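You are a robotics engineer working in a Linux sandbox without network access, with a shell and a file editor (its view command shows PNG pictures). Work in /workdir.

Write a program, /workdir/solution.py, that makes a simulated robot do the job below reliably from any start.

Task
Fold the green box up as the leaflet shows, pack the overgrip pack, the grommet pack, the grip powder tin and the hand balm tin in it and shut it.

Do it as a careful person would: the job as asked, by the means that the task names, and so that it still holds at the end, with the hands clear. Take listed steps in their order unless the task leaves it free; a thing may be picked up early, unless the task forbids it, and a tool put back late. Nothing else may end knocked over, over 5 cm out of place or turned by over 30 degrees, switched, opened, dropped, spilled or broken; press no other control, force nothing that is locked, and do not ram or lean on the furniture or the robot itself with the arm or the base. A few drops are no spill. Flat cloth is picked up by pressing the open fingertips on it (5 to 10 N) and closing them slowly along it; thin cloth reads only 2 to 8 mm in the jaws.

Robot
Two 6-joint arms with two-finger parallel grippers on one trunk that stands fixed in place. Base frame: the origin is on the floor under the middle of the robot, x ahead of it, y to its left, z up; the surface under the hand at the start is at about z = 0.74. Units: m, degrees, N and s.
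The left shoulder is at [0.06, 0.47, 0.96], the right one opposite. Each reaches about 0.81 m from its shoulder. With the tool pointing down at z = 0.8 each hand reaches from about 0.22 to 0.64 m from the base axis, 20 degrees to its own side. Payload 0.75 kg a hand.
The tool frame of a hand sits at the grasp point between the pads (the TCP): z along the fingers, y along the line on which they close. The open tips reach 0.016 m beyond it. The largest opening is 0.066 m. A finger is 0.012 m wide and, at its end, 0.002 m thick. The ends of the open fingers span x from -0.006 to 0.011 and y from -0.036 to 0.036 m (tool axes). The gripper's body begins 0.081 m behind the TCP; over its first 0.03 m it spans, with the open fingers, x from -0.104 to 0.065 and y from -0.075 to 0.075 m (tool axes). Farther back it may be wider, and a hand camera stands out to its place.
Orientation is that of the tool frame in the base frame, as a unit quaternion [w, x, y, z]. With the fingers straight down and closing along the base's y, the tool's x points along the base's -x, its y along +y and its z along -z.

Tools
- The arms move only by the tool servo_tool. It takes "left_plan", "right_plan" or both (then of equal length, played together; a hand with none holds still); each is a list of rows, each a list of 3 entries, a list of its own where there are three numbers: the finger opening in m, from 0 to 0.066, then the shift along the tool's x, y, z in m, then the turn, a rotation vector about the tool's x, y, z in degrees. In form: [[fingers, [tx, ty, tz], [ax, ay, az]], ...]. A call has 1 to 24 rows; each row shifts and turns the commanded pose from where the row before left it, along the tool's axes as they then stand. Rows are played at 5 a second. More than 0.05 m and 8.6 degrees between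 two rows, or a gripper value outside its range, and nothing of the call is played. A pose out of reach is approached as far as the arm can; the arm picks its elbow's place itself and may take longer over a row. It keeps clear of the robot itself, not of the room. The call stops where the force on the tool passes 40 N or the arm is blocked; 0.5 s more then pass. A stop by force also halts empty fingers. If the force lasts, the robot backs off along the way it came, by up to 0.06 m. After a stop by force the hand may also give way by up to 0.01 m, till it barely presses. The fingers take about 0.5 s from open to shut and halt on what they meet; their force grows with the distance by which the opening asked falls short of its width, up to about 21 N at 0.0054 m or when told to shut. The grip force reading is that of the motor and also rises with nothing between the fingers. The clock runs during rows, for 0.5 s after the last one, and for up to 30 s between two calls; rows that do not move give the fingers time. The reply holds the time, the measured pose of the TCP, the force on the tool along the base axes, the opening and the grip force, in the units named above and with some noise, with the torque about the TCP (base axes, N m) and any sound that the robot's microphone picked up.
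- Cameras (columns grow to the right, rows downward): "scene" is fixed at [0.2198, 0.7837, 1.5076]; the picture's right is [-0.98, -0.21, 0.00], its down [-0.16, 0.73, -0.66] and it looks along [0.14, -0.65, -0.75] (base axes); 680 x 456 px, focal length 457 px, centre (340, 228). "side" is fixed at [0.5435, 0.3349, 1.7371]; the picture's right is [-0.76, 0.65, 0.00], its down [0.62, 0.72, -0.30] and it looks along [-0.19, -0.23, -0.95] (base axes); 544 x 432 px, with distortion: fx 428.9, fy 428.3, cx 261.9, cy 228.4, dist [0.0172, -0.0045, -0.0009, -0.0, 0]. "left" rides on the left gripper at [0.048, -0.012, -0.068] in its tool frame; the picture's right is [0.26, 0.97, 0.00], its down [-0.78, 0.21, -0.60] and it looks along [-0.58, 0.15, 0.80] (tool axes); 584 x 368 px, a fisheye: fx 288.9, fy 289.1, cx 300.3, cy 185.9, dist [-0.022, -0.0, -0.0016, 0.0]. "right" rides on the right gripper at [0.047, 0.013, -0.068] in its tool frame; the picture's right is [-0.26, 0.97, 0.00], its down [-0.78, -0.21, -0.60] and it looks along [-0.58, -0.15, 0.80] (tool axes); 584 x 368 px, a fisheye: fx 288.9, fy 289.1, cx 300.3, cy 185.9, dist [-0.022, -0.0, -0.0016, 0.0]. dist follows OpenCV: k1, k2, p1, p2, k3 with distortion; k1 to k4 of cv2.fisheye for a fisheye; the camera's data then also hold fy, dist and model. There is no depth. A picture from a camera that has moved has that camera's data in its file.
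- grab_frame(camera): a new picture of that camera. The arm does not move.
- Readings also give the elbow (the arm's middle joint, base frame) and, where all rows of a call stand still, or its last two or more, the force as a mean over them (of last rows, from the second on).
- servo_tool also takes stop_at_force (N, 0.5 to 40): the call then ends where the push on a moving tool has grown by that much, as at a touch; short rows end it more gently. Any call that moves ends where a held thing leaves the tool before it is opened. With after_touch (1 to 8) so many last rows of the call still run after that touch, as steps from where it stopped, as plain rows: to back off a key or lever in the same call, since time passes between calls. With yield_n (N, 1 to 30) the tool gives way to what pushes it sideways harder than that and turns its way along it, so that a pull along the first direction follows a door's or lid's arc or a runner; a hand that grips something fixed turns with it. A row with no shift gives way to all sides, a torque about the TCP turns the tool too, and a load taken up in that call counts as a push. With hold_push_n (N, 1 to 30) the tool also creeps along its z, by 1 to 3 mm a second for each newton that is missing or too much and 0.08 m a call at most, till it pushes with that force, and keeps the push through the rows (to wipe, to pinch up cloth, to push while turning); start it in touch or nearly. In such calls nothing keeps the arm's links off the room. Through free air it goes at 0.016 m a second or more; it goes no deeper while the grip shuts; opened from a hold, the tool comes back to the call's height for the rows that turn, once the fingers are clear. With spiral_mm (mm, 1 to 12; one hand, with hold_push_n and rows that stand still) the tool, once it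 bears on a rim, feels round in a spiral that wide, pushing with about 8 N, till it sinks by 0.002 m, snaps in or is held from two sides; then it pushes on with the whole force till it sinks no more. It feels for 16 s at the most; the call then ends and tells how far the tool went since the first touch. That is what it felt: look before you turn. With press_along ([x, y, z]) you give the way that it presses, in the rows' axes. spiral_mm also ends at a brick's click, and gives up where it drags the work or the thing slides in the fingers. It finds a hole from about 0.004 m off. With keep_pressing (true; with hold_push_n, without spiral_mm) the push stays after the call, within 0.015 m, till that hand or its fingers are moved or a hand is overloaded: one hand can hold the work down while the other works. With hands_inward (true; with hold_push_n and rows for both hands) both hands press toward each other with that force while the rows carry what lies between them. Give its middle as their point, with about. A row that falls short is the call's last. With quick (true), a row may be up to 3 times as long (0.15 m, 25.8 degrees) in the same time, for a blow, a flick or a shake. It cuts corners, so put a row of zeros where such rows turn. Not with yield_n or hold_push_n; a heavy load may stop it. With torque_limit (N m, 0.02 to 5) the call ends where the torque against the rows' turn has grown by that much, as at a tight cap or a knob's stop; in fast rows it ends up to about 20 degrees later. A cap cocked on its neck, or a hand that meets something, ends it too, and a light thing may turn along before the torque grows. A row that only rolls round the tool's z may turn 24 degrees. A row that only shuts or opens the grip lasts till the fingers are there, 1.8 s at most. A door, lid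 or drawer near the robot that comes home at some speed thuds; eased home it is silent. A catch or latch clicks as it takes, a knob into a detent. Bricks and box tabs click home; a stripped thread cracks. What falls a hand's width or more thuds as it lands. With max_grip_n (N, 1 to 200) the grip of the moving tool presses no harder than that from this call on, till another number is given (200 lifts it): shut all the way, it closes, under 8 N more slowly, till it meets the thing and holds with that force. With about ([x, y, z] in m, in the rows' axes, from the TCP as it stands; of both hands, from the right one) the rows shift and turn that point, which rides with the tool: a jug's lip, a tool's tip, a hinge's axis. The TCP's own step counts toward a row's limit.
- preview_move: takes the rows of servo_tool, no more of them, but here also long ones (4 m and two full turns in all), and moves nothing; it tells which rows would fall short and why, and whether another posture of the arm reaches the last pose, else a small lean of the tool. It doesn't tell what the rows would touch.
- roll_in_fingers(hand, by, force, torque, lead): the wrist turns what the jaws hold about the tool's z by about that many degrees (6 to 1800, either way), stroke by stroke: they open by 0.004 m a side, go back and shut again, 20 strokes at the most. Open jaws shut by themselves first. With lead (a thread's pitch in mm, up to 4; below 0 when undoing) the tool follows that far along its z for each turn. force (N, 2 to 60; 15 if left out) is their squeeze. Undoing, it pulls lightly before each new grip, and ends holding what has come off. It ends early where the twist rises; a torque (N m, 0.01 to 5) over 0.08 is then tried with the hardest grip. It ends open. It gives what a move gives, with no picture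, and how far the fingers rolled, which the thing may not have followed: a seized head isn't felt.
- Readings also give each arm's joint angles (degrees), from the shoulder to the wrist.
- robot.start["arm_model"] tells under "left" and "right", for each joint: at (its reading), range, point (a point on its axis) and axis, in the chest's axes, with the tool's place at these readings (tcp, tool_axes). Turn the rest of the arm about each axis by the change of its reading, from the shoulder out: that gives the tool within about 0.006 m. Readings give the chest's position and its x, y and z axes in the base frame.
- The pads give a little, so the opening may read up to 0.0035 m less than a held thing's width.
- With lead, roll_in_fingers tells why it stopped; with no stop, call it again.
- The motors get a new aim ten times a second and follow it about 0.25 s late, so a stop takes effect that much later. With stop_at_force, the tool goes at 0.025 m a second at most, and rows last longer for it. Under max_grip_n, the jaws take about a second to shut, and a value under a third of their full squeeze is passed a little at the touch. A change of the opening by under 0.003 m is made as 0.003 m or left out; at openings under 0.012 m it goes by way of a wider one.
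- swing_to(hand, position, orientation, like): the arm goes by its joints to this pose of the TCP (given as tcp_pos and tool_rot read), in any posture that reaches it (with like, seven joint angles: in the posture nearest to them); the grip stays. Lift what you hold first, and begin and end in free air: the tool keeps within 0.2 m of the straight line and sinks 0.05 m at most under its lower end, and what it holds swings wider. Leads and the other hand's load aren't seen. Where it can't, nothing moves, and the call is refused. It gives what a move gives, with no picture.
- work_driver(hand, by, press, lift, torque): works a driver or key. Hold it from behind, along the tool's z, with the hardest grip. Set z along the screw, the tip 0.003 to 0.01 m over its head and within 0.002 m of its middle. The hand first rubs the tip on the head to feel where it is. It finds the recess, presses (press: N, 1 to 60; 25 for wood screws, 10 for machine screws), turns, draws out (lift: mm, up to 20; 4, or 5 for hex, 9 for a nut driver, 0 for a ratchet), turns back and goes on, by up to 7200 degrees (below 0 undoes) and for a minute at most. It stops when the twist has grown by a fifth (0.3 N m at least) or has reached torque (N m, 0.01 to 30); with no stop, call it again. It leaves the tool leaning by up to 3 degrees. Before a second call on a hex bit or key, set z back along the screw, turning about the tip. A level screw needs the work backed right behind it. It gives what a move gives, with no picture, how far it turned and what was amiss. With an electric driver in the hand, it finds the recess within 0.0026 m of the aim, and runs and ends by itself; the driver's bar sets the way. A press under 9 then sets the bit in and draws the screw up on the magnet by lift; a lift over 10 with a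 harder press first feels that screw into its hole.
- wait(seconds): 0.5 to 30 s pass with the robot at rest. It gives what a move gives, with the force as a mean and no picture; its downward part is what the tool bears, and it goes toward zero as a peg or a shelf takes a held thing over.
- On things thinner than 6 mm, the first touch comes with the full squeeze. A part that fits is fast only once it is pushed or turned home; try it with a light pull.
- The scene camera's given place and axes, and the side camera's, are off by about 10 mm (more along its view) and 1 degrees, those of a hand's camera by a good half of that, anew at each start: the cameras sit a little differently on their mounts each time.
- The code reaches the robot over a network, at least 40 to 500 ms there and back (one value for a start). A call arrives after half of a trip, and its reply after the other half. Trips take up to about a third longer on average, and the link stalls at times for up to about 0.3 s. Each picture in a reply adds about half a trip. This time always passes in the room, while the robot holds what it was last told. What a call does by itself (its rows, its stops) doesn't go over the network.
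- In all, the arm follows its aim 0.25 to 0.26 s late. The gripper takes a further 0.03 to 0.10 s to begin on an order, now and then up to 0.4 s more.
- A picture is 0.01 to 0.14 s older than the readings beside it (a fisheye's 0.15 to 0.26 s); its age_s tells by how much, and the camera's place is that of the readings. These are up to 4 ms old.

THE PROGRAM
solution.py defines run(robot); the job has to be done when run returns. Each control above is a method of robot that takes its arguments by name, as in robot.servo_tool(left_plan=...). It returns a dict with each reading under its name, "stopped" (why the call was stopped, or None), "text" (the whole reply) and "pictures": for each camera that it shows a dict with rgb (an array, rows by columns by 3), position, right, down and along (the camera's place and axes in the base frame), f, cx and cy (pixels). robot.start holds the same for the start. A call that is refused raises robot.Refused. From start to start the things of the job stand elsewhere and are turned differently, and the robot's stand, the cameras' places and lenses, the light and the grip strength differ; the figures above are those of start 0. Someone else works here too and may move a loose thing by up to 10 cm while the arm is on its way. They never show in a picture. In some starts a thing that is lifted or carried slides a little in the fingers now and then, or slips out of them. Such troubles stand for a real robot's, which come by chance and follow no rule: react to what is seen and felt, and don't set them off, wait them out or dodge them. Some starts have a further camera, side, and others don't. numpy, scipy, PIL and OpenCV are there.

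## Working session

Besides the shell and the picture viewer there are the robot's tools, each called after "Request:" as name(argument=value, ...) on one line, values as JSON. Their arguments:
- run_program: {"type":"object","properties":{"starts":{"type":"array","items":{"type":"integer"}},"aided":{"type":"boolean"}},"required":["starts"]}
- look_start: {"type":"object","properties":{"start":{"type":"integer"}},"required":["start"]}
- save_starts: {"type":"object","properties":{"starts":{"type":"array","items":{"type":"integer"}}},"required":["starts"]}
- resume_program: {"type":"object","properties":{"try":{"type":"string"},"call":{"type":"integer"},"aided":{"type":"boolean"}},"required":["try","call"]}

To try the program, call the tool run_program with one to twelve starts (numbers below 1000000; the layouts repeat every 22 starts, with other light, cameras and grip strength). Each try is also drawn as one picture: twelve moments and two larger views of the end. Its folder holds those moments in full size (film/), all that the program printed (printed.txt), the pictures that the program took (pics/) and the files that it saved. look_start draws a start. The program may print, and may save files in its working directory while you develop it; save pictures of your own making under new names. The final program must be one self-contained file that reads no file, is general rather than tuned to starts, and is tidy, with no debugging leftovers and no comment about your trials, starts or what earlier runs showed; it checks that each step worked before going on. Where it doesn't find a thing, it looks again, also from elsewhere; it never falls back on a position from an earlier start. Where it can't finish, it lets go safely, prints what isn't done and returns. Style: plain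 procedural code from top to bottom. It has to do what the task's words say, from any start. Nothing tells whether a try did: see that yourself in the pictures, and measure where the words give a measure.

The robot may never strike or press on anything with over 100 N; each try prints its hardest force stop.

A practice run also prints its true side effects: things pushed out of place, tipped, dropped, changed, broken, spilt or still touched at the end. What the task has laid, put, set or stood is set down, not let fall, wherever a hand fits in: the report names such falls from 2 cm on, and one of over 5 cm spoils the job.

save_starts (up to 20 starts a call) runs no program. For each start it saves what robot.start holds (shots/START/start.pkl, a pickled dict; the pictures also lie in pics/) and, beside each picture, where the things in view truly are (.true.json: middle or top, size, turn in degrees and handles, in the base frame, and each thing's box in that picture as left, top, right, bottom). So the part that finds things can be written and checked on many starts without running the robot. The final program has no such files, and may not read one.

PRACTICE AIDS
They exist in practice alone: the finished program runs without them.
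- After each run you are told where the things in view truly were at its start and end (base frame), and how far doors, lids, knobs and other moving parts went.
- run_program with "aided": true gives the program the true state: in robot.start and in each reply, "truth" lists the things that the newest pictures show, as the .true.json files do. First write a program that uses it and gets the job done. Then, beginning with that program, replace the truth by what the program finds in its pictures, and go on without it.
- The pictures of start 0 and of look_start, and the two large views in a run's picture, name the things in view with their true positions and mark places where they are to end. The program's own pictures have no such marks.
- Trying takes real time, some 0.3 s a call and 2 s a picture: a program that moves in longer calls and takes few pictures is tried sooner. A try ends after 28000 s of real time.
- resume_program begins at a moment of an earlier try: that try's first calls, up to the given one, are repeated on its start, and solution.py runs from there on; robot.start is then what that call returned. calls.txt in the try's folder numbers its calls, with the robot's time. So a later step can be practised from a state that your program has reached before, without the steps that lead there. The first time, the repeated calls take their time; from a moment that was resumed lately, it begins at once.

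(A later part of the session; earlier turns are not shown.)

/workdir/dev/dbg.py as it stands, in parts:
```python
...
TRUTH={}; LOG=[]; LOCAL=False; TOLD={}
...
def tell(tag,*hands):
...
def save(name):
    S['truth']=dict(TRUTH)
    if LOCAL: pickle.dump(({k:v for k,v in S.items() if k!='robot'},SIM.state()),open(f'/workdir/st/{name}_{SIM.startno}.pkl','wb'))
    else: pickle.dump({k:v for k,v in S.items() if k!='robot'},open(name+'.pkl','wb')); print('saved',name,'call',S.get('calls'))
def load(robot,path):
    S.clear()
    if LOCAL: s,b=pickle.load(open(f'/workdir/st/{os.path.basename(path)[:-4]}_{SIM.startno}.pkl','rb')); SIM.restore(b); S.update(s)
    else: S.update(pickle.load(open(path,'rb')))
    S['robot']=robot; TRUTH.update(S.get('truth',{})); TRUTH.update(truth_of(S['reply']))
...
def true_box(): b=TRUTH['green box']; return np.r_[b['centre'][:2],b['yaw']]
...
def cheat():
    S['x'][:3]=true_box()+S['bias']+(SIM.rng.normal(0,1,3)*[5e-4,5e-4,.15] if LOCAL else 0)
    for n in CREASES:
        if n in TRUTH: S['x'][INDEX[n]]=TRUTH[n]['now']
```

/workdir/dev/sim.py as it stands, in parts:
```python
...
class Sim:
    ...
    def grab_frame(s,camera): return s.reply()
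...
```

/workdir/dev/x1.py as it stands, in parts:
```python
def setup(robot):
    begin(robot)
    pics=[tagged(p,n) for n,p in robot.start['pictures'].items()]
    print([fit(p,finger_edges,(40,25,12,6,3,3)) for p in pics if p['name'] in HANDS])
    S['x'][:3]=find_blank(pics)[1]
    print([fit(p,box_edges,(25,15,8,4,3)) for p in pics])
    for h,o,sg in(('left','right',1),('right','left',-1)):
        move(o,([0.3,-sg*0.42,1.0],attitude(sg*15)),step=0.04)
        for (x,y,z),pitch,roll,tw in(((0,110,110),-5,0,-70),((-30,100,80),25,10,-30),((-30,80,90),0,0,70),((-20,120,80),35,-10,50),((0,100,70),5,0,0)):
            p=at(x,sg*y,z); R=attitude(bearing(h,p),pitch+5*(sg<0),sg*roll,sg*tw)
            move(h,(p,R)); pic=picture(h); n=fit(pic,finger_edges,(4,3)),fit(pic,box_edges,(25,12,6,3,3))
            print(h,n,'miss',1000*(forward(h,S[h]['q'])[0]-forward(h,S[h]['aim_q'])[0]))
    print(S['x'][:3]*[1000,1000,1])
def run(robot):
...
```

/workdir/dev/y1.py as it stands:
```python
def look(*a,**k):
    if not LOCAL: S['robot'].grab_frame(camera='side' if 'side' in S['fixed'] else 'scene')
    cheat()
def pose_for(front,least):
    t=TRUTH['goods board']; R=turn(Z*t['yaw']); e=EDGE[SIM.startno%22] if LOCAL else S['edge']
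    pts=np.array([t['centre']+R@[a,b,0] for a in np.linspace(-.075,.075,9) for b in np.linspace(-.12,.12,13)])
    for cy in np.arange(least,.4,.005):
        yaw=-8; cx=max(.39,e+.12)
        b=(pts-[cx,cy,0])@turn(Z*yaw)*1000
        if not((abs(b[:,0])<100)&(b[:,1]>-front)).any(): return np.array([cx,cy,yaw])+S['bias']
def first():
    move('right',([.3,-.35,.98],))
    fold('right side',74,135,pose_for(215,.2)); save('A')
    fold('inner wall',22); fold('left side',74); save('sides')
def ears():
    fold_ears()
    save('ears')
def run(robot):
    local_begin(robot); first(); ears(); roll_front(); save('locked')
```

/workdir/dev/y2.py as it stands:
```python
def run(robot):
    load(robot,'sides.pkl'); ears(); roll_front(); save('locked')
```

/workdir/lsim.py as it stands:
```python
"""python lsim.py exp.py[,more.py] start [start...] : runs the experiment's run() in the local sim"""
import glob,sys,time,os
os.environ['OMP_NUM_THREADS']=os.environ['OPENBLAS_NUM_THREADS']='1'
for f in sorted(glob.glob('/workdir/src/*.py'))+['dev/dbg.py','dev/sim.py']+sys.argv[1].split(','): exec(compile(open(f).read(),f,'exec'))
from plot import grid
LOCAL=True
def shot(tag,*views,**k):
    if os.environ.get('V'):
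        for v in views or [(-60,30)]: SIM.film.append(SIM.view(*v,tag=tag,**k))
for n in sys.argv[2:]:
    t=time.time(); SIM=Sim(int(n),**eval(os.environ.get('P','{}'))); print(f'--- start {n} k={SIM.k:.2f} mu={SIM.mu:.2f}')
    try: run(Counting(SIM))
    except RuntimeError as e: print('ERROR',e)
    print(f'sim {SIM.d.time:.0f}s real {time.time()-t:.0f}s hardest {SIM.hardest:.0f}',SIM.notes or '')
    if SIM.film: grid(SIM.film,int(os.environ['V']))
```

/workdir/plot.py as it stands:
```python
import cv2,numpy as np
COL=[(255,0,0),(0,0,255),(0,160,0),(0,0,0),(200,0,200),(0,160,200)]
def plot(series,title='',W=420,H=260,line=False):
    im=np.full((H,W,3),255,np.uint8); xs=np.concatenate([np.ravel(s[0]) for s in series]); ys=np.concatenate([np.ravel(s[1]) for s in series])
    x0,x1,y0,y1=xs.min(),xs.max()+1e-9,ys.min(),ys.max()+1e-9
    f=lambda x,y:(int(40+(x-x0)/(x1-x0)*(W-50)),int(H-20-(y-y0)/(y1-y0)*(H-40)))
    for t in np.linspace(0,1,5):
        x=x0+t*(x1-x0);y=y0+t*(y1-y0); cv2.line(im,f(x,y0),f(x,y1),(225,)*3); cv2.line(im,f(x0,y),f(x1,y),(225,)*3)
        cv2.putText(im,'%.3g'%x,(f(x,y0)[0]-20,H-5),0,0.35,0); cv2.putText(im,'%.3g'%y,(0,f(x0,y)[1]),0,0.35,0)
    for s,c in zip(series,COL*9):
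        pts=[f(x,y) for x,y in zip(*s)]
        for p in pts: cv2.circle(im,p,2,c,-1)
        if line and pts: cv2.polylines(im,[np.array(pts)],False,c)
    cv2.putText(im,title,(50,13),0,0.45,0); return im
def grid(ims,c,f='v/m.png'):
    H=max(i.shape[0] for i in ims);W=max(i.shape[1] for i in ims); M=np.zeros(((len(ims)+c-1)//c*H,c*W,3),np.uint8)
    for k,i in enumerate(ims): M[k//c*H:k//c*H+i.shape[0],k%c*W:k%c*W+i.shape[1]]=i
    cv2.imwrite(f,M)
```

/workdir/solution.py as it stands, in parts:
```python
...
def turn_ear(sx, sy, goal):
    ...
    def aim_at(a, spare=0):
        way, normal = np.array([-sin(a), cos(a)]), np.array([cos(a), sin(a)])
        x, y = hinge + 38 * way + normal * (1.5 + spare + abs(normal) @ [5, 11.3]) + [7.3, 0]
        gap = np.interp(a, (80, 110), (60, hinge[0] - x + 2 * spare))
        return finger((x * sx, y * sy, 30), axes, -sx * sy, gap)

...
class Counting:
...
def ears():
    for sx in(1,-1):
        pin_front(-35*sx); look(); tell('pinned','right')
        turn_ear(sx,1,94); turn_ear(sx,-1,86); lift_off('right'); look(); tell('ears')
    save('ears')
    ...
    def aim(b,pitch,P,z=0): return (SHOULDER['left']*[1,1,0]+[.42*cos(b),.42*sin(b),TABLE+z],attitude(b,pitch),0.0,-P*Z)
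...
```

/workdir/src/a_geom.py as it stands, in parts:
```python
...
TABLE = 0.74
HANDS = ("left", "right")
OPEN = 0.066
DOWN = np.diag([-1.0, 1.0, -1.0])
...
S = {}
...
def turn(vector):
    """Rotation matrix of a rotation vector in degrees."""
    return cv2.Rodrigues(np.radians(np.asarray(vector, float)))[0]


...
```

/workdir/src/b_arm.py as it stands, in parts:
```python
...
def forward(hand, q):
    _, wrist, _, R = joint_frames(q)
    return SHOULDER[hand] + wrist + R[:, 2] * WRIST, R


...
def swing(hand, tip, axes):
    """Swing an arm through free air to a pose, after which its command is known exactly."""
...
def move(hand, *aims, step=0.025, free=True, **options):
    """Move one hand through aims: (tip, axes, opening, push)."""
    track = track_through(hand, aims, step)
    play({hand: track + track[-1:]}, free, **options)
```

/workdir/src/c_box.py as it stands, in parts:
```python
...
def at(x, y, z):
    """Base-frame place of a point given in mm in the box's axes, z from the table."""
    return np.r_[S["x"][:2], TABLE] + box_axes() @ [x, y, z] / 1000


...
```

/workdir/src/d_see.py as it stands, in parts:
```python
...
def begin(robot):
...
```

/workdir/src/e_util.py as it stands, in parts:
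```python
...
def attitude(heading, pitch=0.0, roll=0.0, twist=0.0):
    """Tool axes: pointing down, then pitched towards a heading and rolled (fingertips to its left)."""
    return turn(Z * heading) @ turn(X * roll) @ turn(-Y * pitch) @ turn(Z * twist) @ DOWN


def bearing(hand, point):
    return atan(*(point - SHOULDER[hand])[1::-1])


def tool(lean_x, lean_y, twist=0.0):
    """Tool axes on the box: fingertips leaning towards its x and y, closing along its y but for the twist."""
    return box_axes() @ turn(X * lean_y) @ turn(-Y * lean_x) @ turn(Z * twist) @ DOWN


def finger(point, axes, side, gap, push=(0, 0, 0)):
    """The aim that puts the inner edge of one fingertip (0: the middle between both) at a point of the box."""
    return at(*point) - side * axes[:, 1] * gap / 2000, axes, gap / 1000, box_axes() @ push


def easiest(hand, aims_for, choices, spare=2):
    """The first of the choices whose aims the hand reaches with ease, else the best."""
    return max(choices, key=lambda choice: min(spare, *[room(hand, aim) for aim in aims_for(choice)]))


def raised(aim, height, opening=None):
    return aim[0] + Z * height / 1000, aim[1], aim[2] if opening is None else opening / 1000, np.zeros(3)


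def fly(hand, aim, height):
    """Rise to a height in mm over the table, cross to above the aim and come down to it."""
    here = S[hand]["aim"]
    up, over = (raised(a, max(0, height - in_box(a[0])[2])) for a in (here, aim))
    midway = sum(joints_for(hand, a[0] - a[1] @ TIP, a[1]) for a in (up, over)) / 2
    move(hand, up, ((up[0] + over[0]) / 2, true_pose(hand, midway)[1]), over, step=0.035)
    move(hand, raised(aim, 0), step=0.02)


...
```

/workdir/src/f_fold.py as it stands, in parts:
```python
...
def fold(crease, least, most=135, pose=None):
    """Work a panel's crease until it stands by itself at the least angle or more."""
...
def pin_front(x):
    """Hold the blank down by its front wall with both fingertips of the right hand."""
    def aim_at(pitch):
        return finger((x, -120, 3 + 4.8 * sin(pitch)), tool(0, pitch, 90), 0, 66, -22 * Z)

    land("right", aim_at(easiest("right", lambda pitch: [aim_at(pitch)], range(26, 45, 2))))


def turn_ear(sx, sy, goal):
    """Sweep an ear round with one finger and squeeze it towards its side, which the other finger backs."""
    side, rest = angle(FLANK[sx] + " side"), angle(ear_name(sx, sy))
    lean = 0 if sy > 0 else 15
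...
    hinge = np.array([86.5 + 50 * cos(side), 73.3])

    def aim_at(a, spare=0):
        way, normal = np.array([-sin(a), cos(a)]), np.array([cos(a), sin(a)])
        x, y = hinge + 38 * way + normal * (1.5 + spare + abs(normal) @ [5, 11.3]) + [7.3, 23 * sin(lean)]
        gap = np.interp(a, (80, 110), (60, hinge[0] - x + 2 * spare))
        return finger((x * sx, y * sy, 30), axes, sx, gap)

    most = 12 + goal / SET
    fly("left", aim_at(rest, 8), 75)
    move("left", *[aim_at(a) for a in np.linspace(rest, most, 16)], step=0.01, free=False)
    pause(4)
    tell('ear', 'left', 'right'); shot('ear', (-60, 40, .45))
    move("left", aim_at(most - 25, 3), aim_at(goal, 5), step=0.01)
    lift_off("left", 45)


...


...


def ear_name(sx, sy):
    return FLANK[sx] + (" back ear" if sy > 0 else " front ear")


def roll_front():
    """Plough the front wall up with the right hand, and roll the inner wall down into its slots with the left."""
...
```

```bash
cd /workdir && python - <<'E'
s=open('/workdir/src/f_fold.py').read()
s=s.replace("axes = tool(0, -lean, -90 * sy)","axes = tool(0, -lean, 90)").replace("axes, -sx * sy, gap)","axes, sx, gap)")
s=s.replace('''def ear_name(''','''def stand_by():
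    """Take the right hand up and out of the left one's way."""
    fly("right", (np.array([0.33, -0.17, TABLE + 0.13]), attitude(65, 20), OPEN, 0 * Z), 110)


def fold_ears():
    for sx in (1, -1):
        fly("left", finger((140 * sx, 110, 80), tool(0, 0, 90), 0, 60), 75)
        pin_front(-38 * sx); look(); tell('pinned', 'right')
        turn_ear(sx, 1, 94)
        turn_ear(sx, -1, 76)
        stand_by(); look(); tell('ears')


def ear_name(''')
open('/workdir/src/f_fold.py','w').write(s)
s=open('/workdir/dev/y1.py').read()
i=s.index('    for sx in(1,-1)'); j=s.index("    save('ears')")
s=s[:i]+"    fold_ears()\n"+s[j:]
open('/workdir/dev/y1.py','w').write(s)
E
V=6 python lsim.py dev/y1.py,dev/y2.py 0
```

```text
--- start 0 k=0.31 mu=0.33
[198] pinned: T=12 I=13 LS=80 RS=77 x=393 y=201 yaw=-8 |r miss -1,-0,1 g66/1 |F/R1:4 F/R-1:21  
[210] ear: B=-1 RS=78 RBE=159 |l miss -1,4,-1 g19/2 |r miss -1,-0,1 g66/0 |L1/RBE:4 L-1/RS:2 F/R1:5 F/R-1:23  
[226] ear: B=0 RFE=128 RBE=94 |l miss 0,-5,5 g30/0 |r miss -1,-0,1 g66/0 |L1/RFE:3 F/R1:6 F/R-1:20  
[235] ears: RS=77 RFE=74 y=197  
[246] pinned:  |r miss -0,-0,1 g66/0 |F/R1:17 F/R-1:9  
[257] ear: F=2 B=-2 LS=82 LBE=158 x=391 tilt=2 |l miss 1,3,0 g19/2 |r miss -0,-0,1 g66/0 |L1/LS:2 LBE/L-1:3 F/R1:19 F/R-1:11 F/LFE:1  
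[274] ear: F=-0 B=0 LS=85 LFE=128 LBE=93 tilt=0 |l miss 2,-3,4 g30/0 |r miss -1,0,1 g66/0 |L-1/LFE:3 F/R1:18 F/R-1:11  
[282] ears: LS=80 LFE=74  
[296] (-160, 12, 28): F=11 T=28 I=28 |r miss 1,-1,-0 g-2/16 |floor/L1:26 I/R1:3  
[298] (-142, 30, 33): F=28 T=25 I=25 |r miss 3,-0,-1 g-2/16 |floor/L1:26 I/R1:2  
[300] (-124, 54, 40): F=40 T=21 I=21 |r miss 1,-2,-3 g-2/16 |floor/L1:30 I/R1:2  
[302] (-100, 70, 45): F=62 LS=77 RS=75 LFE=82 RFE=81 |r miss 2,-3,-3 g-2/16 |floor/L1:29 floor/L-1:1 I/R1:3  
[304] (-78, 75, 45): F=77 T=27 I=24 LFE=86 RFE=86 |r miss 3,-1,-1 g-2/16 |floor/L1:29 floor/L-1:1 I/R1:4  
[306] (-62, 72, 45): F=90 LS=79 RS=78 LFE=93 RFE=94 |r miss 3,-1,1 g-2/15 |floor/L1:28 floor/L-1:1 I/R1:6 LFE/T:1 I/RFE:1  
[307] (-50, 63, 45, 6): F=85 T=56 I=42 LS=83 RS=83 LFE=89 RFE=89 |r miss 4,-1,1 g-2/16 |floor/L1:31 floor/L-1:1 I/R1:4 I/R-1:5 I/LFE:1 I/RFE:2  
[314] both: T=59 I=52 LS=85 RS=85 |l miss -1,-2,-0 g54/0 |I/L1:5 I/R-1:3 F/LFE:1 F/RFE:1 I/LFE:4 I/RFE:5  
[318] (-42, 44, 50, 5): T=62 I=58 LS=87 RS=87 |l miss 0,1,-0 g51/0 |I/L1:6 F/LFE:1 F/RFE:1 I/LFE:3 I/RFE:4  
[319] (-42, 38, 36, 5): F=87 T=65 I=62 y=195 |l miss -1,-3,1 g37/4 |I/L1:6 F/L-1:5 LFE/T:1 RFE/T:2 I/LFE:1 I/RFE:1  
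[321] (-50, 25, 27, 4): T=76 I=76 |l miss -0,-2,1 g27/4 |I/L1:7 F/L-1:4 F/LFE:1 F/RFE:1 LFE/T:2 RFE/T:3 I/LFE:3 I/RFE:3  
[323] (-60, 18, 17): F=89 T=82 I=85 LS=89 RS=89 |l miss 2,-0,3 g18/6 |I/L1:7 F/L-1:5 LFE/T:2 RFE/T:3 I/LFE:3 I/RFE:3  
[324] (-67, 15, 9): T=90 I=90 |l miss 1,-1,1 g10/2 |I/L1:2 F/L-1:2 LFE/T:2 RFE/T:3  [['click']]
[325] (-73, 15, 0):  |l miss 1,-1,1 g9/19 |I/L1:19 F/L-1:18 F/LFE:1 F/RFE:1 LFE/T:2 RFE/T:3 I/LFE:3 I/RFE:3  
[328] rolled:   
sim 328s real 18s hardest 37 
```

```bash
cd /workdir && python - <<'E'
s=open('/workdir/dev/x1.py').read()
s=s[:s.index('def run')].replace("    begin(robot)\n","    begin(robot)\n",1).replace("    for h,o,sg in","    for h in HANDS: swing(h,forward(h,S[h]['q'])[0],DOWN)\n    for h,o,sg in").replace("            print(h,n,'miss',1000*(forward(h,S[h]['q'])[0]-forward(h,S[h]['aim_q'])[0]))\n","")
s+='''    LAY=pickle.load(open('/workdir/layouts.pkl','rb')); i=min(range(22),key=lambda i:np.linalg.norm((np.r_[LAY[i]['green box']['centre'][:2],LAY[i]['green box']['yaw']]-true_box())*[1,1,.002]))
    for n,t in LAY[i].items(): TRUTH.setdefault(n,t)
    S['edge']={0:.175,1:.21,2:.25,3:.21,4:.19,5:.215,6:.24,7:.21,8:.19,9:.19,10:.25,11:.19,12:.285,13:.17,14:.175,15:.215,16:.24,17:.24,18:.24,19:.18,20:.195,21:.18}[i]
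    S['bias']=S['x'][:3]-true_box(); print('bias',S['bias']*[1000,1000,1]); save('cal')
'''
open('/workdir/dev/x1.py','w').write(s)
E
cat > dev/r1.py <<'E'
def look():
    for c in S['fixed']+['left']: S['robot'].grab_frame(camera=c)
    cheat()
def run(robot):
    setup(robot); first(); ears(); roll_front(); save('locked'); stand_by()
    fold('right lid wing',78,140); fold('left lid wing',78,140); fold('lid flap',70,130); save('flap')
E
./mk dev/y1.py dev/x1.py dev/r1.py
```

```text
(no output)
```

Request:
run_program(starts=[0,2], aided=true)

```text
start 0: the program ran to its end; ended at 29 s after 19 calls; force stops 0; side effects: none; picture: runs/034_start0/film.png
truly, at the start (base frame, m): green box middle [0.35, 0.233, 0.741], turned -27.0 degrees; overgrip pack middle [0.346, -0.09, 0.758], turned -2.0 degrees; green box inside top [0.35, 0.234, 0.743], turned -27.0 degrees; grommet pack middle [0.426, -0.092, 0.758], turned -2.0 degrees; grip powder tin middle [0.342, -0.195, 0.758], turned -2.0 degrees; hand balm tin middle [0.422, -0.197, 0.758], turned -2.0 degrees; goods board middle [0.383, -0.146, 0.746], turned -2.0 degrees; green box front wall middle [0.303, 0.141, 0.741], turned to -0.0 degrees (shut 90.0, open 0.0); green box wall top middle [0.289, 0.114, 0.741], turned to -0.0 degrees (shut 90.0, open 0.0); green box right front ear middle [0.404, 0.09, 0.741], turned to -0.0 degrees (shut 90.0, open 0.0); green box inner wall middle [0.276, 0.088, 0.741], turned to -0.0 degrees (shut 90.0, open 0.0); green box right side middle [0.451, 0.182, 0.741], turned to -0.0 degrees (shut 90.0, open 0.0); green box left front ear middle [0.202, 0.193, 0.741], turned to -0.0 degrees (shut 90.0, open 0.0); green box left side middle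 [0.249, 0.284, 0.741], turned to -0.0 degrees (shut 90.0, open 0.0); box leaflet middle [0.64, 0.123, 0.873], turned -102.0 degrees; green box back wall middle [0.396, 0.325, 0.741], turned to -0.0 degrees (shut 90.0, open 0.0)
truly, at the end (base frame, m): green box middle [0.35, 0.233, 0.741], turned -27.0 degrees; overgrip pack middle [0.346, -0.09, 0.758], turned -2.0 degrees; green box inside top [0.35, 0.234, 0.743], turned -27.0 degrees; grommet pack middle [0.426, -0.092, 0.758], turned -2.0 degrees; grip powder tin middle [0.342, -0.195, 0.758], turned -2.0 degrees; hand balm tin middle [0.422, -0.197, 0.758], turned -2.0 degrees; green box left back ear middle [0.295, 0.375, 0.741], turned to 0.0 degrees (shut 90.0, open 0.0); green box left lid wing middle [0.351, 0.462, 0.741], turned to 0.0 degrees (shut 90.0, open 0.0); green box back wall middle [0.396, 0.325, 0.741], turned to -0.0 degrees (shut 90.0, open 0.0); green box lid middle [0.441, 0.412, 0.741], turned to 0.0 degrees (shut 90.0, open 0.0); green box left side middle [0.249, 0.284, 0.741], turned to -0.0 degrees (shut 90.0, open 0.0); green box lid flap middle [0.483, 0.496, 0.741], turned to 0.0 degrees (shut 90.0, open 0.0); green box right lid wing middle [0.533, 0.369, 0.741], turned to 0.0 degrees (shut 90.0, open 0.0); green box right back ear middle [0.497, 0.273, 0.741], turned to 0.0 degrees (shut 90.0, open 0.0); green box left front ear middle [0.202, 0.193, 0.741], turned to -0.0 degrees (shut 90.0, open 0.0); green box right side middle [0.451, 0.182, 0.741], turned to -0.0 degrees (shut 90.0, open 0.0)
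truly, parts that move: green box front wall turns from 90 (shut) to 0 (open) degrees: -0 at the start, -0 to -0 on the way, -0 at the end; green box wall top turns from 90 (shut) to 0 (open) degrees: -0 at the start, -0 to -0 on the way, -0 at the end; green box right front ear turns from 90 (shut) to 0 (open) degrees: -0 at the start, -0 to -0 on the way, -0 at the end; green box inner wall turns from 90 (shut) to 0 (open) degrees: -0 at the start, -0 to -0 on the way, -0 at the end; green box right side turns from 90 (shut) to 0 (open) degrees: -0 at the start, -0 to -0 on the way, -0 at the end; green box left front ear turns from 90 (shut) to 0 (open) degrees: -0 at the start, -0 to -0 on the way, -0 at the end; green box left side turns from 90 (shut) to 0 (open) degrees: -0 at the start, -0 to -0 on the way, -0 at the end; green box back wall turns from 90 (shut) to 0 (open) degrees: -0 at the start, -0 to -0 on the way, -0 at the end
[(70, 70), (75, 75)]
[(346, 351), (81, 81), (224, 224), (321, 323)]
e(h,(p,R)); pic=picture(h); n=fit(pic,finger_edges,(4,3)),fit(pic,box_edges,(25,12,6,3,3))
    ~~~~^^^^^^^^^
  File "solution.py", line 289, in move
    play({hand: track + track[-1:]}, free, **options)
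    ~~~~^^^^^^^^^^^^^^^^^^^^^^^^^^^^^^^^^^^^^^^^^^^^^
  File "solution.py", line 251, in play
    raise Setback(f"the {hand} hand does not reach")
<run_path>.Setback: the right hand does not reach

start 2: the program ran to its end; ended at 21 s after 12 calls; force stops 0; side effects: none; picture: runs/034_start2/film.png
truly, at the start (base frame, m): green box middle [0.409, 0.314, 0.741], turned 8.0 degrees; overgrip pack middle [0.39, -0.138, 0.758], turned 153.0 degrees; green box inside top [0.409, 0.316, 0.743], turned 8.0 degrees; grommet pack middle [0.318, -0.102, 0.758], turned 153.0 degrees; grip powder tin middle [0.439, -0.045, 0.758], turned 153.0 degrees; hand balm tin middle [0.367, -0.009, 0.758], turned 153.0 degrees; goods board middle [0.38, -0.072, 0.746], turned 153.0 degrees; green box left side middle [0.297, 0.298, 0.741], turned to -0.0 degrees (shut 90.0, open 0.0); green box left front ear middle [0.312, 0.196, 0.741], turned to -0.0 degrees (shut 90.0, open 0.0); green box front wall middle [0.424, 0.212, 0.741], turned to -0.0 degrees (shut 90.0, open 0.0); green box wall top middle [0.429, 0.183, 0.741], turned to -0.0 degrees (shut 90.0, open 0.0); green box inner wall middle [0.433, 0.154, 0.741], turned to -0.0 degrees (shut 90.0, open 0.0); green box left back ear middle [0.282, 0.399, 0.741], turned to 0.0 degrees (shut 90.0, open 0.0); green box back wall middle [0.394, 0.417, 0.741], turned to -0.0 degrees (shut 90.0, open 0.0); green box right side middle [0.521, 0.331, 0.741], turned to -0.0 degrees (shut 90.0, open 0.0); green box right front ear middle [0.536, 0.23, 0.741], turned to -0.0 degrees (shut 90.0, open 0.0)
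truly, at the end (base frame, m): green box middle [0.409, 0.314, 0.741], turned 8.0 degrees; overgrip pack middle [0.39, -0.138, 0.758], turned 153.0 degrees; green box inside top [0.409, 0.316, 0.743], turned 8.0 degrees; grommet pack middle [0.318, -0.102, 0.758], turned 153.0 degrees; grip powder tin middle [0.439, -0.045, 0.758], turned 153.0 degrees; hand balm tin middle [0.367, -0.009, 0.758], turned 153.0 degrees; green box back wall middle [0.394, 0.417, 0.741], turned to -0.0 degrees (shut 90.0, open 0.0); green box left back ear middle [0.282, 0.399, 0.741], turned to 0.0 degrees (shut 90.0, open 0.0); green box lid middle [0.38, 0.514, 0.741], turned to 0.0 degrees (shut 90.0, open 0.0); green box left side middle [0.297, 0.298, 0.741], turned to -0.0 degrees (shut 90.0, open 0.0); green box right back ear middle [0.506, 0.432, 0.741], turned to 0.0 degrees (shut 90.0, open 0.0); green box left lid wing middle [0.278, 0.502, 0.741], turned to 0.0 degrees (shut 90.0, open 0.0); green box right side middle [0.521, 0.331, 0.741], turned to -0.0 degrees (shut 90.0, open 0.0); green box right lid wing middle [0.48, 0.532, 0.741], turned to 0.0 degrees (shut 90.0, open 0.0); green box front wall middle [0.424, 0.212, 0.741], turned to -0.0 degrees (shut 90.0, open 0.0); green box left front ear middle [0.312, 0.196, 0.741], turned to -0.0 degrees (shut 90.0, open 0.0)
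truly, parts that move: green box left side turns from 90 (shut) to 0 (open) degrees: -0 at the start, -0 to -0 on the way, -0 at the end; green box left front ear turns from 90 (shut) to 0 (open) degrees: -0 at the start, -0 to -0 on the way, -0 at the end; green box front wall turns from 90 (shut) to 0 (open) degrees: -0 at the start, -0 to -0 on the way, -0 at the end; green box wall top turns from 90 (shut) to 0 (open) degrees: -0 at the start, -0 to -0 on the way, -0 at the end; green box inner wall turns from 90 (shut) to 0 (open) degrees: -0 at the start, -0 to -0 on the way, -0 at the end; green box left back ear turns from 90 (shut) to 0 (open) degrees: 0 at the start, 0 to 0 on the way, 0 at the end; green box back wall turns from 90 (shut) to 0 (open) degrees: -0 at the start, -0 to -0 on the way, -0 at the end; green box right side turns from 90 (shut) to 0 (open) degrees: -0 at the start, -0 to -0 on the way, -0 at the end
[(75, 76), (76, 76)]
[(351, 352), (46, 46), (282, 282), (287, 289)]
ve(h,(p,R)); pic=picture(h); n=fit(pic,finger_edges,(4,3)),fit(pic,box_edges,(25,12,6,3,3))
    ~~~~^^^^^^^^^
  File "solution.py", line 289, in move
    play({hand: track + track[-1:]}, free, **options)
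    ~~~~^^^^^^^^^^^^^^^^^^^^^^^^^^^^^^^^^^^^^^^^^^^^^
  File "solution.py", line 251, in play
    raise Setback(f"the {hand} hand does not reach")
<run_path>.Setback: the left hand does not reach
```

```bash
cd /workdir && python - <<'E'
s=open('/workdir/src/e_util.py').read()
s=s.replace('''def raised(''','''def hover(hand, point, pitch=0.0, roll=0.0, twist=0.0):
    """The open hand's aim at a point, or as near to it as the arm reaches with ease."""
    heading = bearing(hand, point)

    def aim_at(shift):
        return point + shift * turn(Z * heading)[:, 0], attitude(heading, pitch, roll, twist), OPEN, 0 * Z

    return aim_at(easiest(hand, lambda shift: [aim_at(shift)], sorted(np.arange(-0.3, 0.2, 0.02), key=abs), 5))


def raised(''')
open('/workdir/src/e_util.py','w').write(s)
s=open('/workdir/dev/x1.py').read()
s=s.replace("p=at(x,sg*y,z); R=attitude(bearing(h,p),pitch+5*(sg<0),sg*roll,sg*tw)\n            move(h,(p,R))","fly(h,hover(h,at(x,sg*y,z),pitch+5*(sg<0),sg*roll,sg*tw),0)")
open('/workdir/dev/x1.py','w').write(s)
s=open('/workdir/src/e_util.py').read()
s=s.replace('''    move(hand, raised(aim, 0), step=0.02)
''','''    if over[0][2] > aim[0][2]:
        move(hand, raised(aim, 0), step=0.02)
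''')
open('/workdir/src/e_util.py','w').write(s)
E
./mk dev/y1.py dev/x1.py dev/r1.py
```

```text
(no output)
```

Request:
run_program(starts=[0,2], aided=true)

```text
start 0: the program ran to its end; ended at 359 s after 187 calls; force stops 1, the hardest at 40 N; side effects: kit box front is still touched; picture: runs/035_start0/film.png
truly, at the start (base frame, m): green box middle [0.35, 0.233, 0.741], turned -27.0 degrees; overgrip pack middle [0.346, -0.09, 0.758], turned -2.0 degrees; green box inside top [0.35, 0.234, 0.743], turned -27.0 degrees; grommet pack middle [0.426, -0.092, 0.758], turned -2.0 degrees; grip powder tin middle [0.342, -0.195, 0.758], turned -2.0 degrees; hand balm tin middle [0.422, -0.197, 0.758], turned -2.0 degrees; goods board middle [0.383, -0.146, 0.746], turned -2.0 degrees; green box front wall middle [0.303, 0.141, 0.741], turned to -0.0 degrees (shut 90.0, open 0.0); green box wall top middle [0.289, 0.114, 0.741], turned to -0.0 degrees (shut 90.0, open 0.0); green box right front ear middle [0.404, 0.09, 0.741], turned to -0.0 degrees (shut 90.0, open 0.0); green box inner wall middle [0.276, 0.088, 0.741], turned to -0.0 degrees (shut 90.0, open 0.0); green box right side middle [0.451, 0.182, 0.741], turned to -0.0 degrees (shut 90.0, open 0.0); green box left front ear middle [0.202, 0.193, 0.741], turned to -0.0 degrees (shut 90.0, open 0.0); green box left side middle [0.249, 0.284, 0.741], turned to -0.0 degrees (shut 90.0, open 0.0); box leaflet middle [0.64, 0.123, 0.873], turned -102.0 degrees; green box back wall middle [0.396, 0.325, 0.741], turned to -0.0 degrees (shut 90.0, open 0.0)
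truly, at the end (base frame, m): green box middle [0.386, 0.201, 0.742], turned -8.0 degrees; overgrip pack middle [0.346, -0.09, 0.758], turned -2.0 degrees; green box inside top [0.386, 0.203, 0.743], turned -8.0 degrees; grommet pack middle [0.426, -0.092, 0.758], turned -2.0 degrees; grip powder tin middle [0.342, -0.195, 0.758], turned -2.0 degrees; hand balm tin middle [0.422, -0.197, 0.758], turned -2.0 degrees; green box wall top middle [0.368, 0.069, 0.742], turned to 1.0 degrees (shut 90.0, open 0.0); green box front wall middle [0.372, 0.099, 0.741], turned to -0.0 degrees (shut 90.0, open 0.0); green box inner wall middle [0.364, 0.042, 0.752], turned to 22.5 degrees (shut 90.0, open 0.0); green box right front ear middle [0.464, 0.087, 0.767], turned to 0.3 degrees (shut 90.0, open 0.0); green box left front ear middle [0.282, 0.112, 0.768], turned to -1.1 degrees (shut 90.0, open 0.0); green box right side middle [0.478, 0.189, 0.768], turned to 76.6 degrees (shut 90.0, open 0.0); green box left side middle [0.296, 0.213, 0.768], turned to 80.5 degrees (shut 90.0, open 0.0); goods board middle [0.383, -0.146, 0.746], turned -2.0 degrees; green box back wall middle [0.4, 0.303, 0.742], turned to -0.2 degrees (shut 90.0, open 0.0); green box left back ear middle [0.311, 0.315, 0.768], turned to 1.3 degrees (shut 90.0, open 0.0)
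truly, parts that move: green box front wall turns from 90 (shut) to 0 (open) degrees: -0 at the start, -0.1 to 0.2 on the way, -0 at the end; green box wall top turns from 90 (shut) to 0 (open) degrees: -0 at the start, -0 to 13.6 on the way, 1 at the end; green box right front ear turns from 90 (shut) to 0 (open) degrees: -0 at the start, -0 to 2.3 on the way, 0.3 at the end; green box inner wall turns from 90 (shut) to 0 (open) degrees: -0 at the start, -0 to 47.5 on the way, 22.5 at the end; green box right side turns from 90 (shut) to 0 (open) degrees: -0 at the start, -0 to 132.2 on the way, 76.6 at the end; green box left front ear turns from 90 (shut) to 0 (open) degrees: -0 at the start, -5.2 to 0.1 on the way, -1.1 at the end; green box left side turns from 90 (shut) to 0 (open) degrees: -0 at the start, -0 to 138.3 on the way, 80.5 at the end; green box back wall turns from 90 (shut) to 0 (open) degrees: -0 at the start, -0.2 to -0 on the way, -0.2 at the end
[(70, 70), (75, 75)]
[(346, 351), (81, 81), (224, 224), (321, 323)]
[348.6 233.3 -26.1]
bias [-1.4  0.3  0.9]
saved cal call 34
[75] rocked: RS=18 x=346 y=236 yaw=-27 |l miss -3,0,-1 g52/0 F 3,-1,20  
[80] rest: x=348 y=234  
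[90] STOP: RS=21 x=343 y=237 stopped in row 8 (left hand): the force on the tool passed its limit at 40 N (the readings are from after the stop); the commanded pose is now the measured one 
stopped in row 8 (left hand): the force on the tool passed its limit at 40 N (the readings are from after the stop); the commanded pose is now the measured one
[94] rest:   
[105] rocked: RS=18 x=339 y=240 |l miss -3,2,-1 g50/0 F 4,0,20  
[110] rest:   
[123] rocked: RS=52 x=334 y=243 |l miss -1,1,0 g54/4 F 6,1,19  
[129] rest: RS=26  
[141] STOP: RS=99 x=322 y=249 stopped in row 18 (left hand): the held thing left the tool; the commanded pose is now the measured one 
[143] upright:  |l miss 0,-0,0 g12/2 F -0,-1,2  
[155] bent: RS=132 x=341 y=240 |l miss -0,-1,4 g2/21 F -2,1,14  
[163] rest: RS=77 x=389 y=201 yaw=-8  
saved A call 90
[178] STOP: I=10 y=203 stopped in row 24 (left hand): the held thing left the tool; the commanded pose is now the measured one 
[180] rocked:  |l miss -1,0,0 g53/0 F -1,1,21  
[185] rest:   
[199] rocked: T=14 I=47 |l miss -1,0,0 g54/0 F 4,-5,17  
[204] rest: T=0 I=22  
[220] rocked: LS=5 |l miss 0,0,-1 g52/0 F -12,7,20  
[225] rest:   
[240] rocked: LS=56 |l miss -1,0,1 g56/4 F -13,8,23  
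[246] rest: LS=28  
[260] upright: LS=104 |l miss -4,0,0 g12/0 F -14,8,19  
[272] bent: LS=138 LFE=-5 LBE=-5 |l miss 2,-1,1 g2/21 F -10,4,7  
[277] rest: LS=81 LFE=-1 LBE=-1  
saved sides call 148
[293] pinned: y=205 |r miss -2,-1,2 g66/0 F 7,17,24  
[306] ear: RS=108 |l miss 3,0,2 g18/0 F -8,5,3 |r miss -2,-1,2 g66/0 F 3,8,23  
[322] ear: RS=125 x=387 |l miss 2,-1,4 g29/0 F 13,-8,-4 |r miss -2,-1,2 g66/0 F 2,5,22  
[329] ears: RS=77 x=385 y=200  
[339] pinned:  |r miss -1,0,2 g66/0 F 14,22,22  
[352] ear: LS=114 LBE=0 |l miss -0,-1,1 g17/0 F -8,7,4 |r miss -1,0,1 g66/0 F 7,11,21  
[359] STOP: LS=80  
^^^^^^^^^^^^^^^^^^^^^^^^^^^^
  File "solution.py", line 613, in fly
    move(hand, raised(aim, 0), step=0.02)
    ~~~~^^^^^^^^^^^^^^^^^^^^^^^^^^^^^^^^^
  File "solution.py", line 289, in move
    play({hand: track + track[-1:]}, free, **options)
    ~~~~^^^^^^^^^^^^^^^^^^^^^^^^^^^^^^^^^^^^^^^^^^^^^
  File "solution.py", line 266, in play
    raise Setback(stopped)
<run_path>.Setback: out of reach

start 2: the program ran to its end; ended at 393 s after 189 calls; force stops 0; side effects: none; picture: runs/035_start2/film.png
truly, at the start (base frame, m): green box middle [0.409, 0.314, 0.741], turned 8.0 degrees; overgrip pack middle [0.39, -0.138, 0.758], turned 153.0 degrees; green box inside top [0.409, 0.316, 0.743], turned 8.0 degrees; grommet pack middle [0.318, -0.102, 0.758], turned 153.0 degrees; grip powder tin middle [0.439, -0.045, 0.758], turned 153.0 degrees; hand balm tin middle [0.367, -0.009, 0.758], turned 153.0 degrees; goods board middle [0.38, -0.072, 0.746], turned 153.0 degrees; green box left side middle [0.297, 0.298, 0.741], turned to -0.0 degrees (shut 90.0, open 0.0); green box left front ear middle [0.312, 0.196, 0.741], turned to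 -0.0 degrees (shut 90.0, open 0.0); green box front wall middle [0.424, 0.212, 0.741], turned to -0.0 degrees (shut 90.0, open 0.0); green box wall top middle [0.429, 0.183, 0.741], turned to -0.0 degrees (shut 90.0, open 0.0); green box inner wall middle [0.433, 0.154, 0.741], turned to -0.0 degrees (shut 90.0, open 0.0); green box left back ear middle [0.282, 0.399, 0.741], turned to 0.0 degrees (shut 90.0, open 0.0); green box back wall middle [0.394, 0.417, 0.741], turned to -0.0 degrees (shut 90.0, open 0.0); green box right side middle [0.521, 0.331, 0.741], turned to -0.0 degrees (shut 90.0, open 0.0); green box right front ear middle [0.536, 0.23, 0.741], turned to -0.0 degrees (shut 90.0, open 0.0)
truly, at the end (base frame, m): green box middle [0.406, 0.285, 0.742], turned -7.0 degrees; overgrip pack middle [0.39, -0.138, 0.758], turned 153.0 degrees; green box inside top [0.406, 0.287, 0.743], turned -7.0 degrees; grommet pack middle [0.318, -0.102, 0.758], turned 153.0 degrees; grip powder tin middle [0.439, -0.045, 0.758], turned 153.0 degrees; hand balm tin middle [0.367, -0.009, 0.758], turned 153.0 degrees; green box left back ear middle [0.327, 0.397, 0.768], turned to -1.0 degrees (shut 90.0, open 0.0); green box right front ear middle [0.484, 0.173, 0.768], turned to 0.2 degrees (shut 90.0, open 0.0); green box inner wall middle [0.388, 0.125, 0.753], turned to 0.2 degrees (shut 90.0, open 0.0); green box wall top middle [0.391, 0.153, 0.743], turned to 19.9 degrees (shut 90.0, open 0.0); green box front wall middle [0.394, 0.182, 0.742], turned to -0.0 degrees (shut 90.0, open 0.0); green box left lid wing middle [0.328, 0.5, 0.742], turned to 0.1 degrees (shut 90.0, open 0.0); green box left side middle [0.316, 0.295, 0.768], turned to 81.2 degrees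 (shut 90.0, open 0.0); green box left front ear middle [0.304, 0.194, 0.768], turned to -1.4 degrees (shut 90.0, open 0.0); green box right side middle [0.496, 0.275, 0.768], turned to 81.5 degrees (shut 90.0, open 0.0); green box back wall middle [0.418, 0.388, 0.741], turned to 0.0 degrees (shut 90.0, open 0.0)
truly, parts that move: green box left side turns from 90 (shut) to 0 (open) degrees: -0 at the start, -0 to 139.4 on the way, 81.2 at the end; green box left front ear turns from 90 (shut) to 0 (open) degrees: -0 at the start, -6.7 to 0.9 on the way, -1.4 at the end; green box front wall turns from 90 (shut) to 0 (open) degrees: -0 at the start, -0.1 to 0.9 on the way, -0 at the end; green box wall top turns from 90 (shut) to 0 (open) degrees: -0 at the start, -0 to 46.6 on the way, 19.9 at the end; green box inner wall turns from 90 (shut) to 0 (open) degrees: -0 at the start, -1.3 to 14.6 on the way, 0.2 at the end; green box left back ear turns from 90 (shut) to 0 (open) degrees: 0 at the start, -6.7 to 0.2 on the way, -1 at the end; green box back wall turns from 90 (shut) to 0 (open) degrees: -0 at the start, -0.8 to -0 on the way, 0 at the end; green box right side turns from 90 (shut) to 0 (open) degrees: -0 at the start, -0 to 139.9 on the way, 81.5 at the end
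[(75, 76), (76, 76)]
[(351, 352), (46, 46), (282, 282), (287, 289)]
[405.6 314.4   8.2]
bias [-3.4  0.4  0.2]
saved cal call 34
[80] rocked: RS=14 x=403 y=314 yaw=9 |l miss -1,1,-0 g54/0 F 9,-3,15  
[86] rest:   
[102] rocked: RS=18 x=398 |l miss -2,2,-0 g53/0 F 8,-3,16  
[108] rest:   
[122] rocked: RS=57 x=392 |l miss 0,3,0 g53/0 F 9,-0,17  
[127] rest: RS=28 y=312  
[140] STOP: RS=87 x=383 stopped in row 15 (left hand): the held thing left the tool; the commanded pose is now the measured one 
[142] STOP: RS=102 x=386 y=310 yaw=11 stopped in row 3 (left hand): the held thing left the tool; the commanded pose is now the measured one 
[145] upright:  |l miss 0,-0,0 g11/1 F -2,2,1  
[157] bent: RS=140 RFE=-8 RBE=-8 x=395 y=313 |l miss -1,-1,1 g2/33 F 2,-0,6  
[166] rest: RS=82 RFE=-1 RBE=-1 y=287 yaw=-7  
saved A call 83
[182] rocked: T=32 I=15 y=289 |l miss -2,-2,1 g56/2 F 4,-4,19  
[188] rest: T=13 I=-1  
[203] rocked: T=46 I=12 y=292 |l miss -2,-1,0 g54/0 F 5,-6,18  
[209] rest: T=22 I=0  
[226] rocked: LS=10 x=399 |l miss -1,0,-0 g53/0 F -15,3,21  
[232] rest:   
[247] rocked: x=402 |l miss -1,0,-0 g53/0 F -16,4,20  
[253] rest:   
[268] rocked: x=406 y=290 |l miss -2,0,-0 g53/0 F -16,4,19  
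[274] rest:   
[289] rocked: LS=60 x=409 |l miss -2,-0,-0 g54/0 F -16,3,22  
[295] rest: LS=31  
[310] upright: LS=102 x=413 |l miss -4,-0,1 g13/0 F -16,4,20  
[323] bent: LS=139 LFE=-7 LBE=-7 x=410 |l miss 2,-0,1 g2/33 F -11,2,8  
[328] rest: LS=81 LFE=-1 LBE=-1  
saved sides call 163
[346] pinned: y=292 |r miss -1,1,1 g66/0 F 7,17,17  
[360] ear: RS=112 RBE=0 |l miss 3,0,1 g18/0 F -11,3,3 |r miss -1,1,0 g66/0 F 5,8,19  
[377] ear: T=20 RS=129 |l miss 2,-1,4 g30/0 F 12,-5,-4 |r miss -2,1,0 g66/0 F 2,5,20  
[385] ears: RS=82 x=406 y=285  
on.py", line 613, in fly
    move(hand, raised(aim, 0), step=0.02)
    ~~~~^^^^^^^^^^^^^^^^^^^^^^^^^^^^^^^^^
  File "solution.py", line 289, in move
    play({hand: track + track[-1:]}, free, **options)
    ~~~~^^^^^^^^^^^^^^^^^^^^^^^^^^^^^^^^^^^^^^^^^^^^^
  File "solution.py", line 251, in play
    raise Setback(f"the {hand} hand does not reach")
<run_path>.Setback: the right hand does not reach
```

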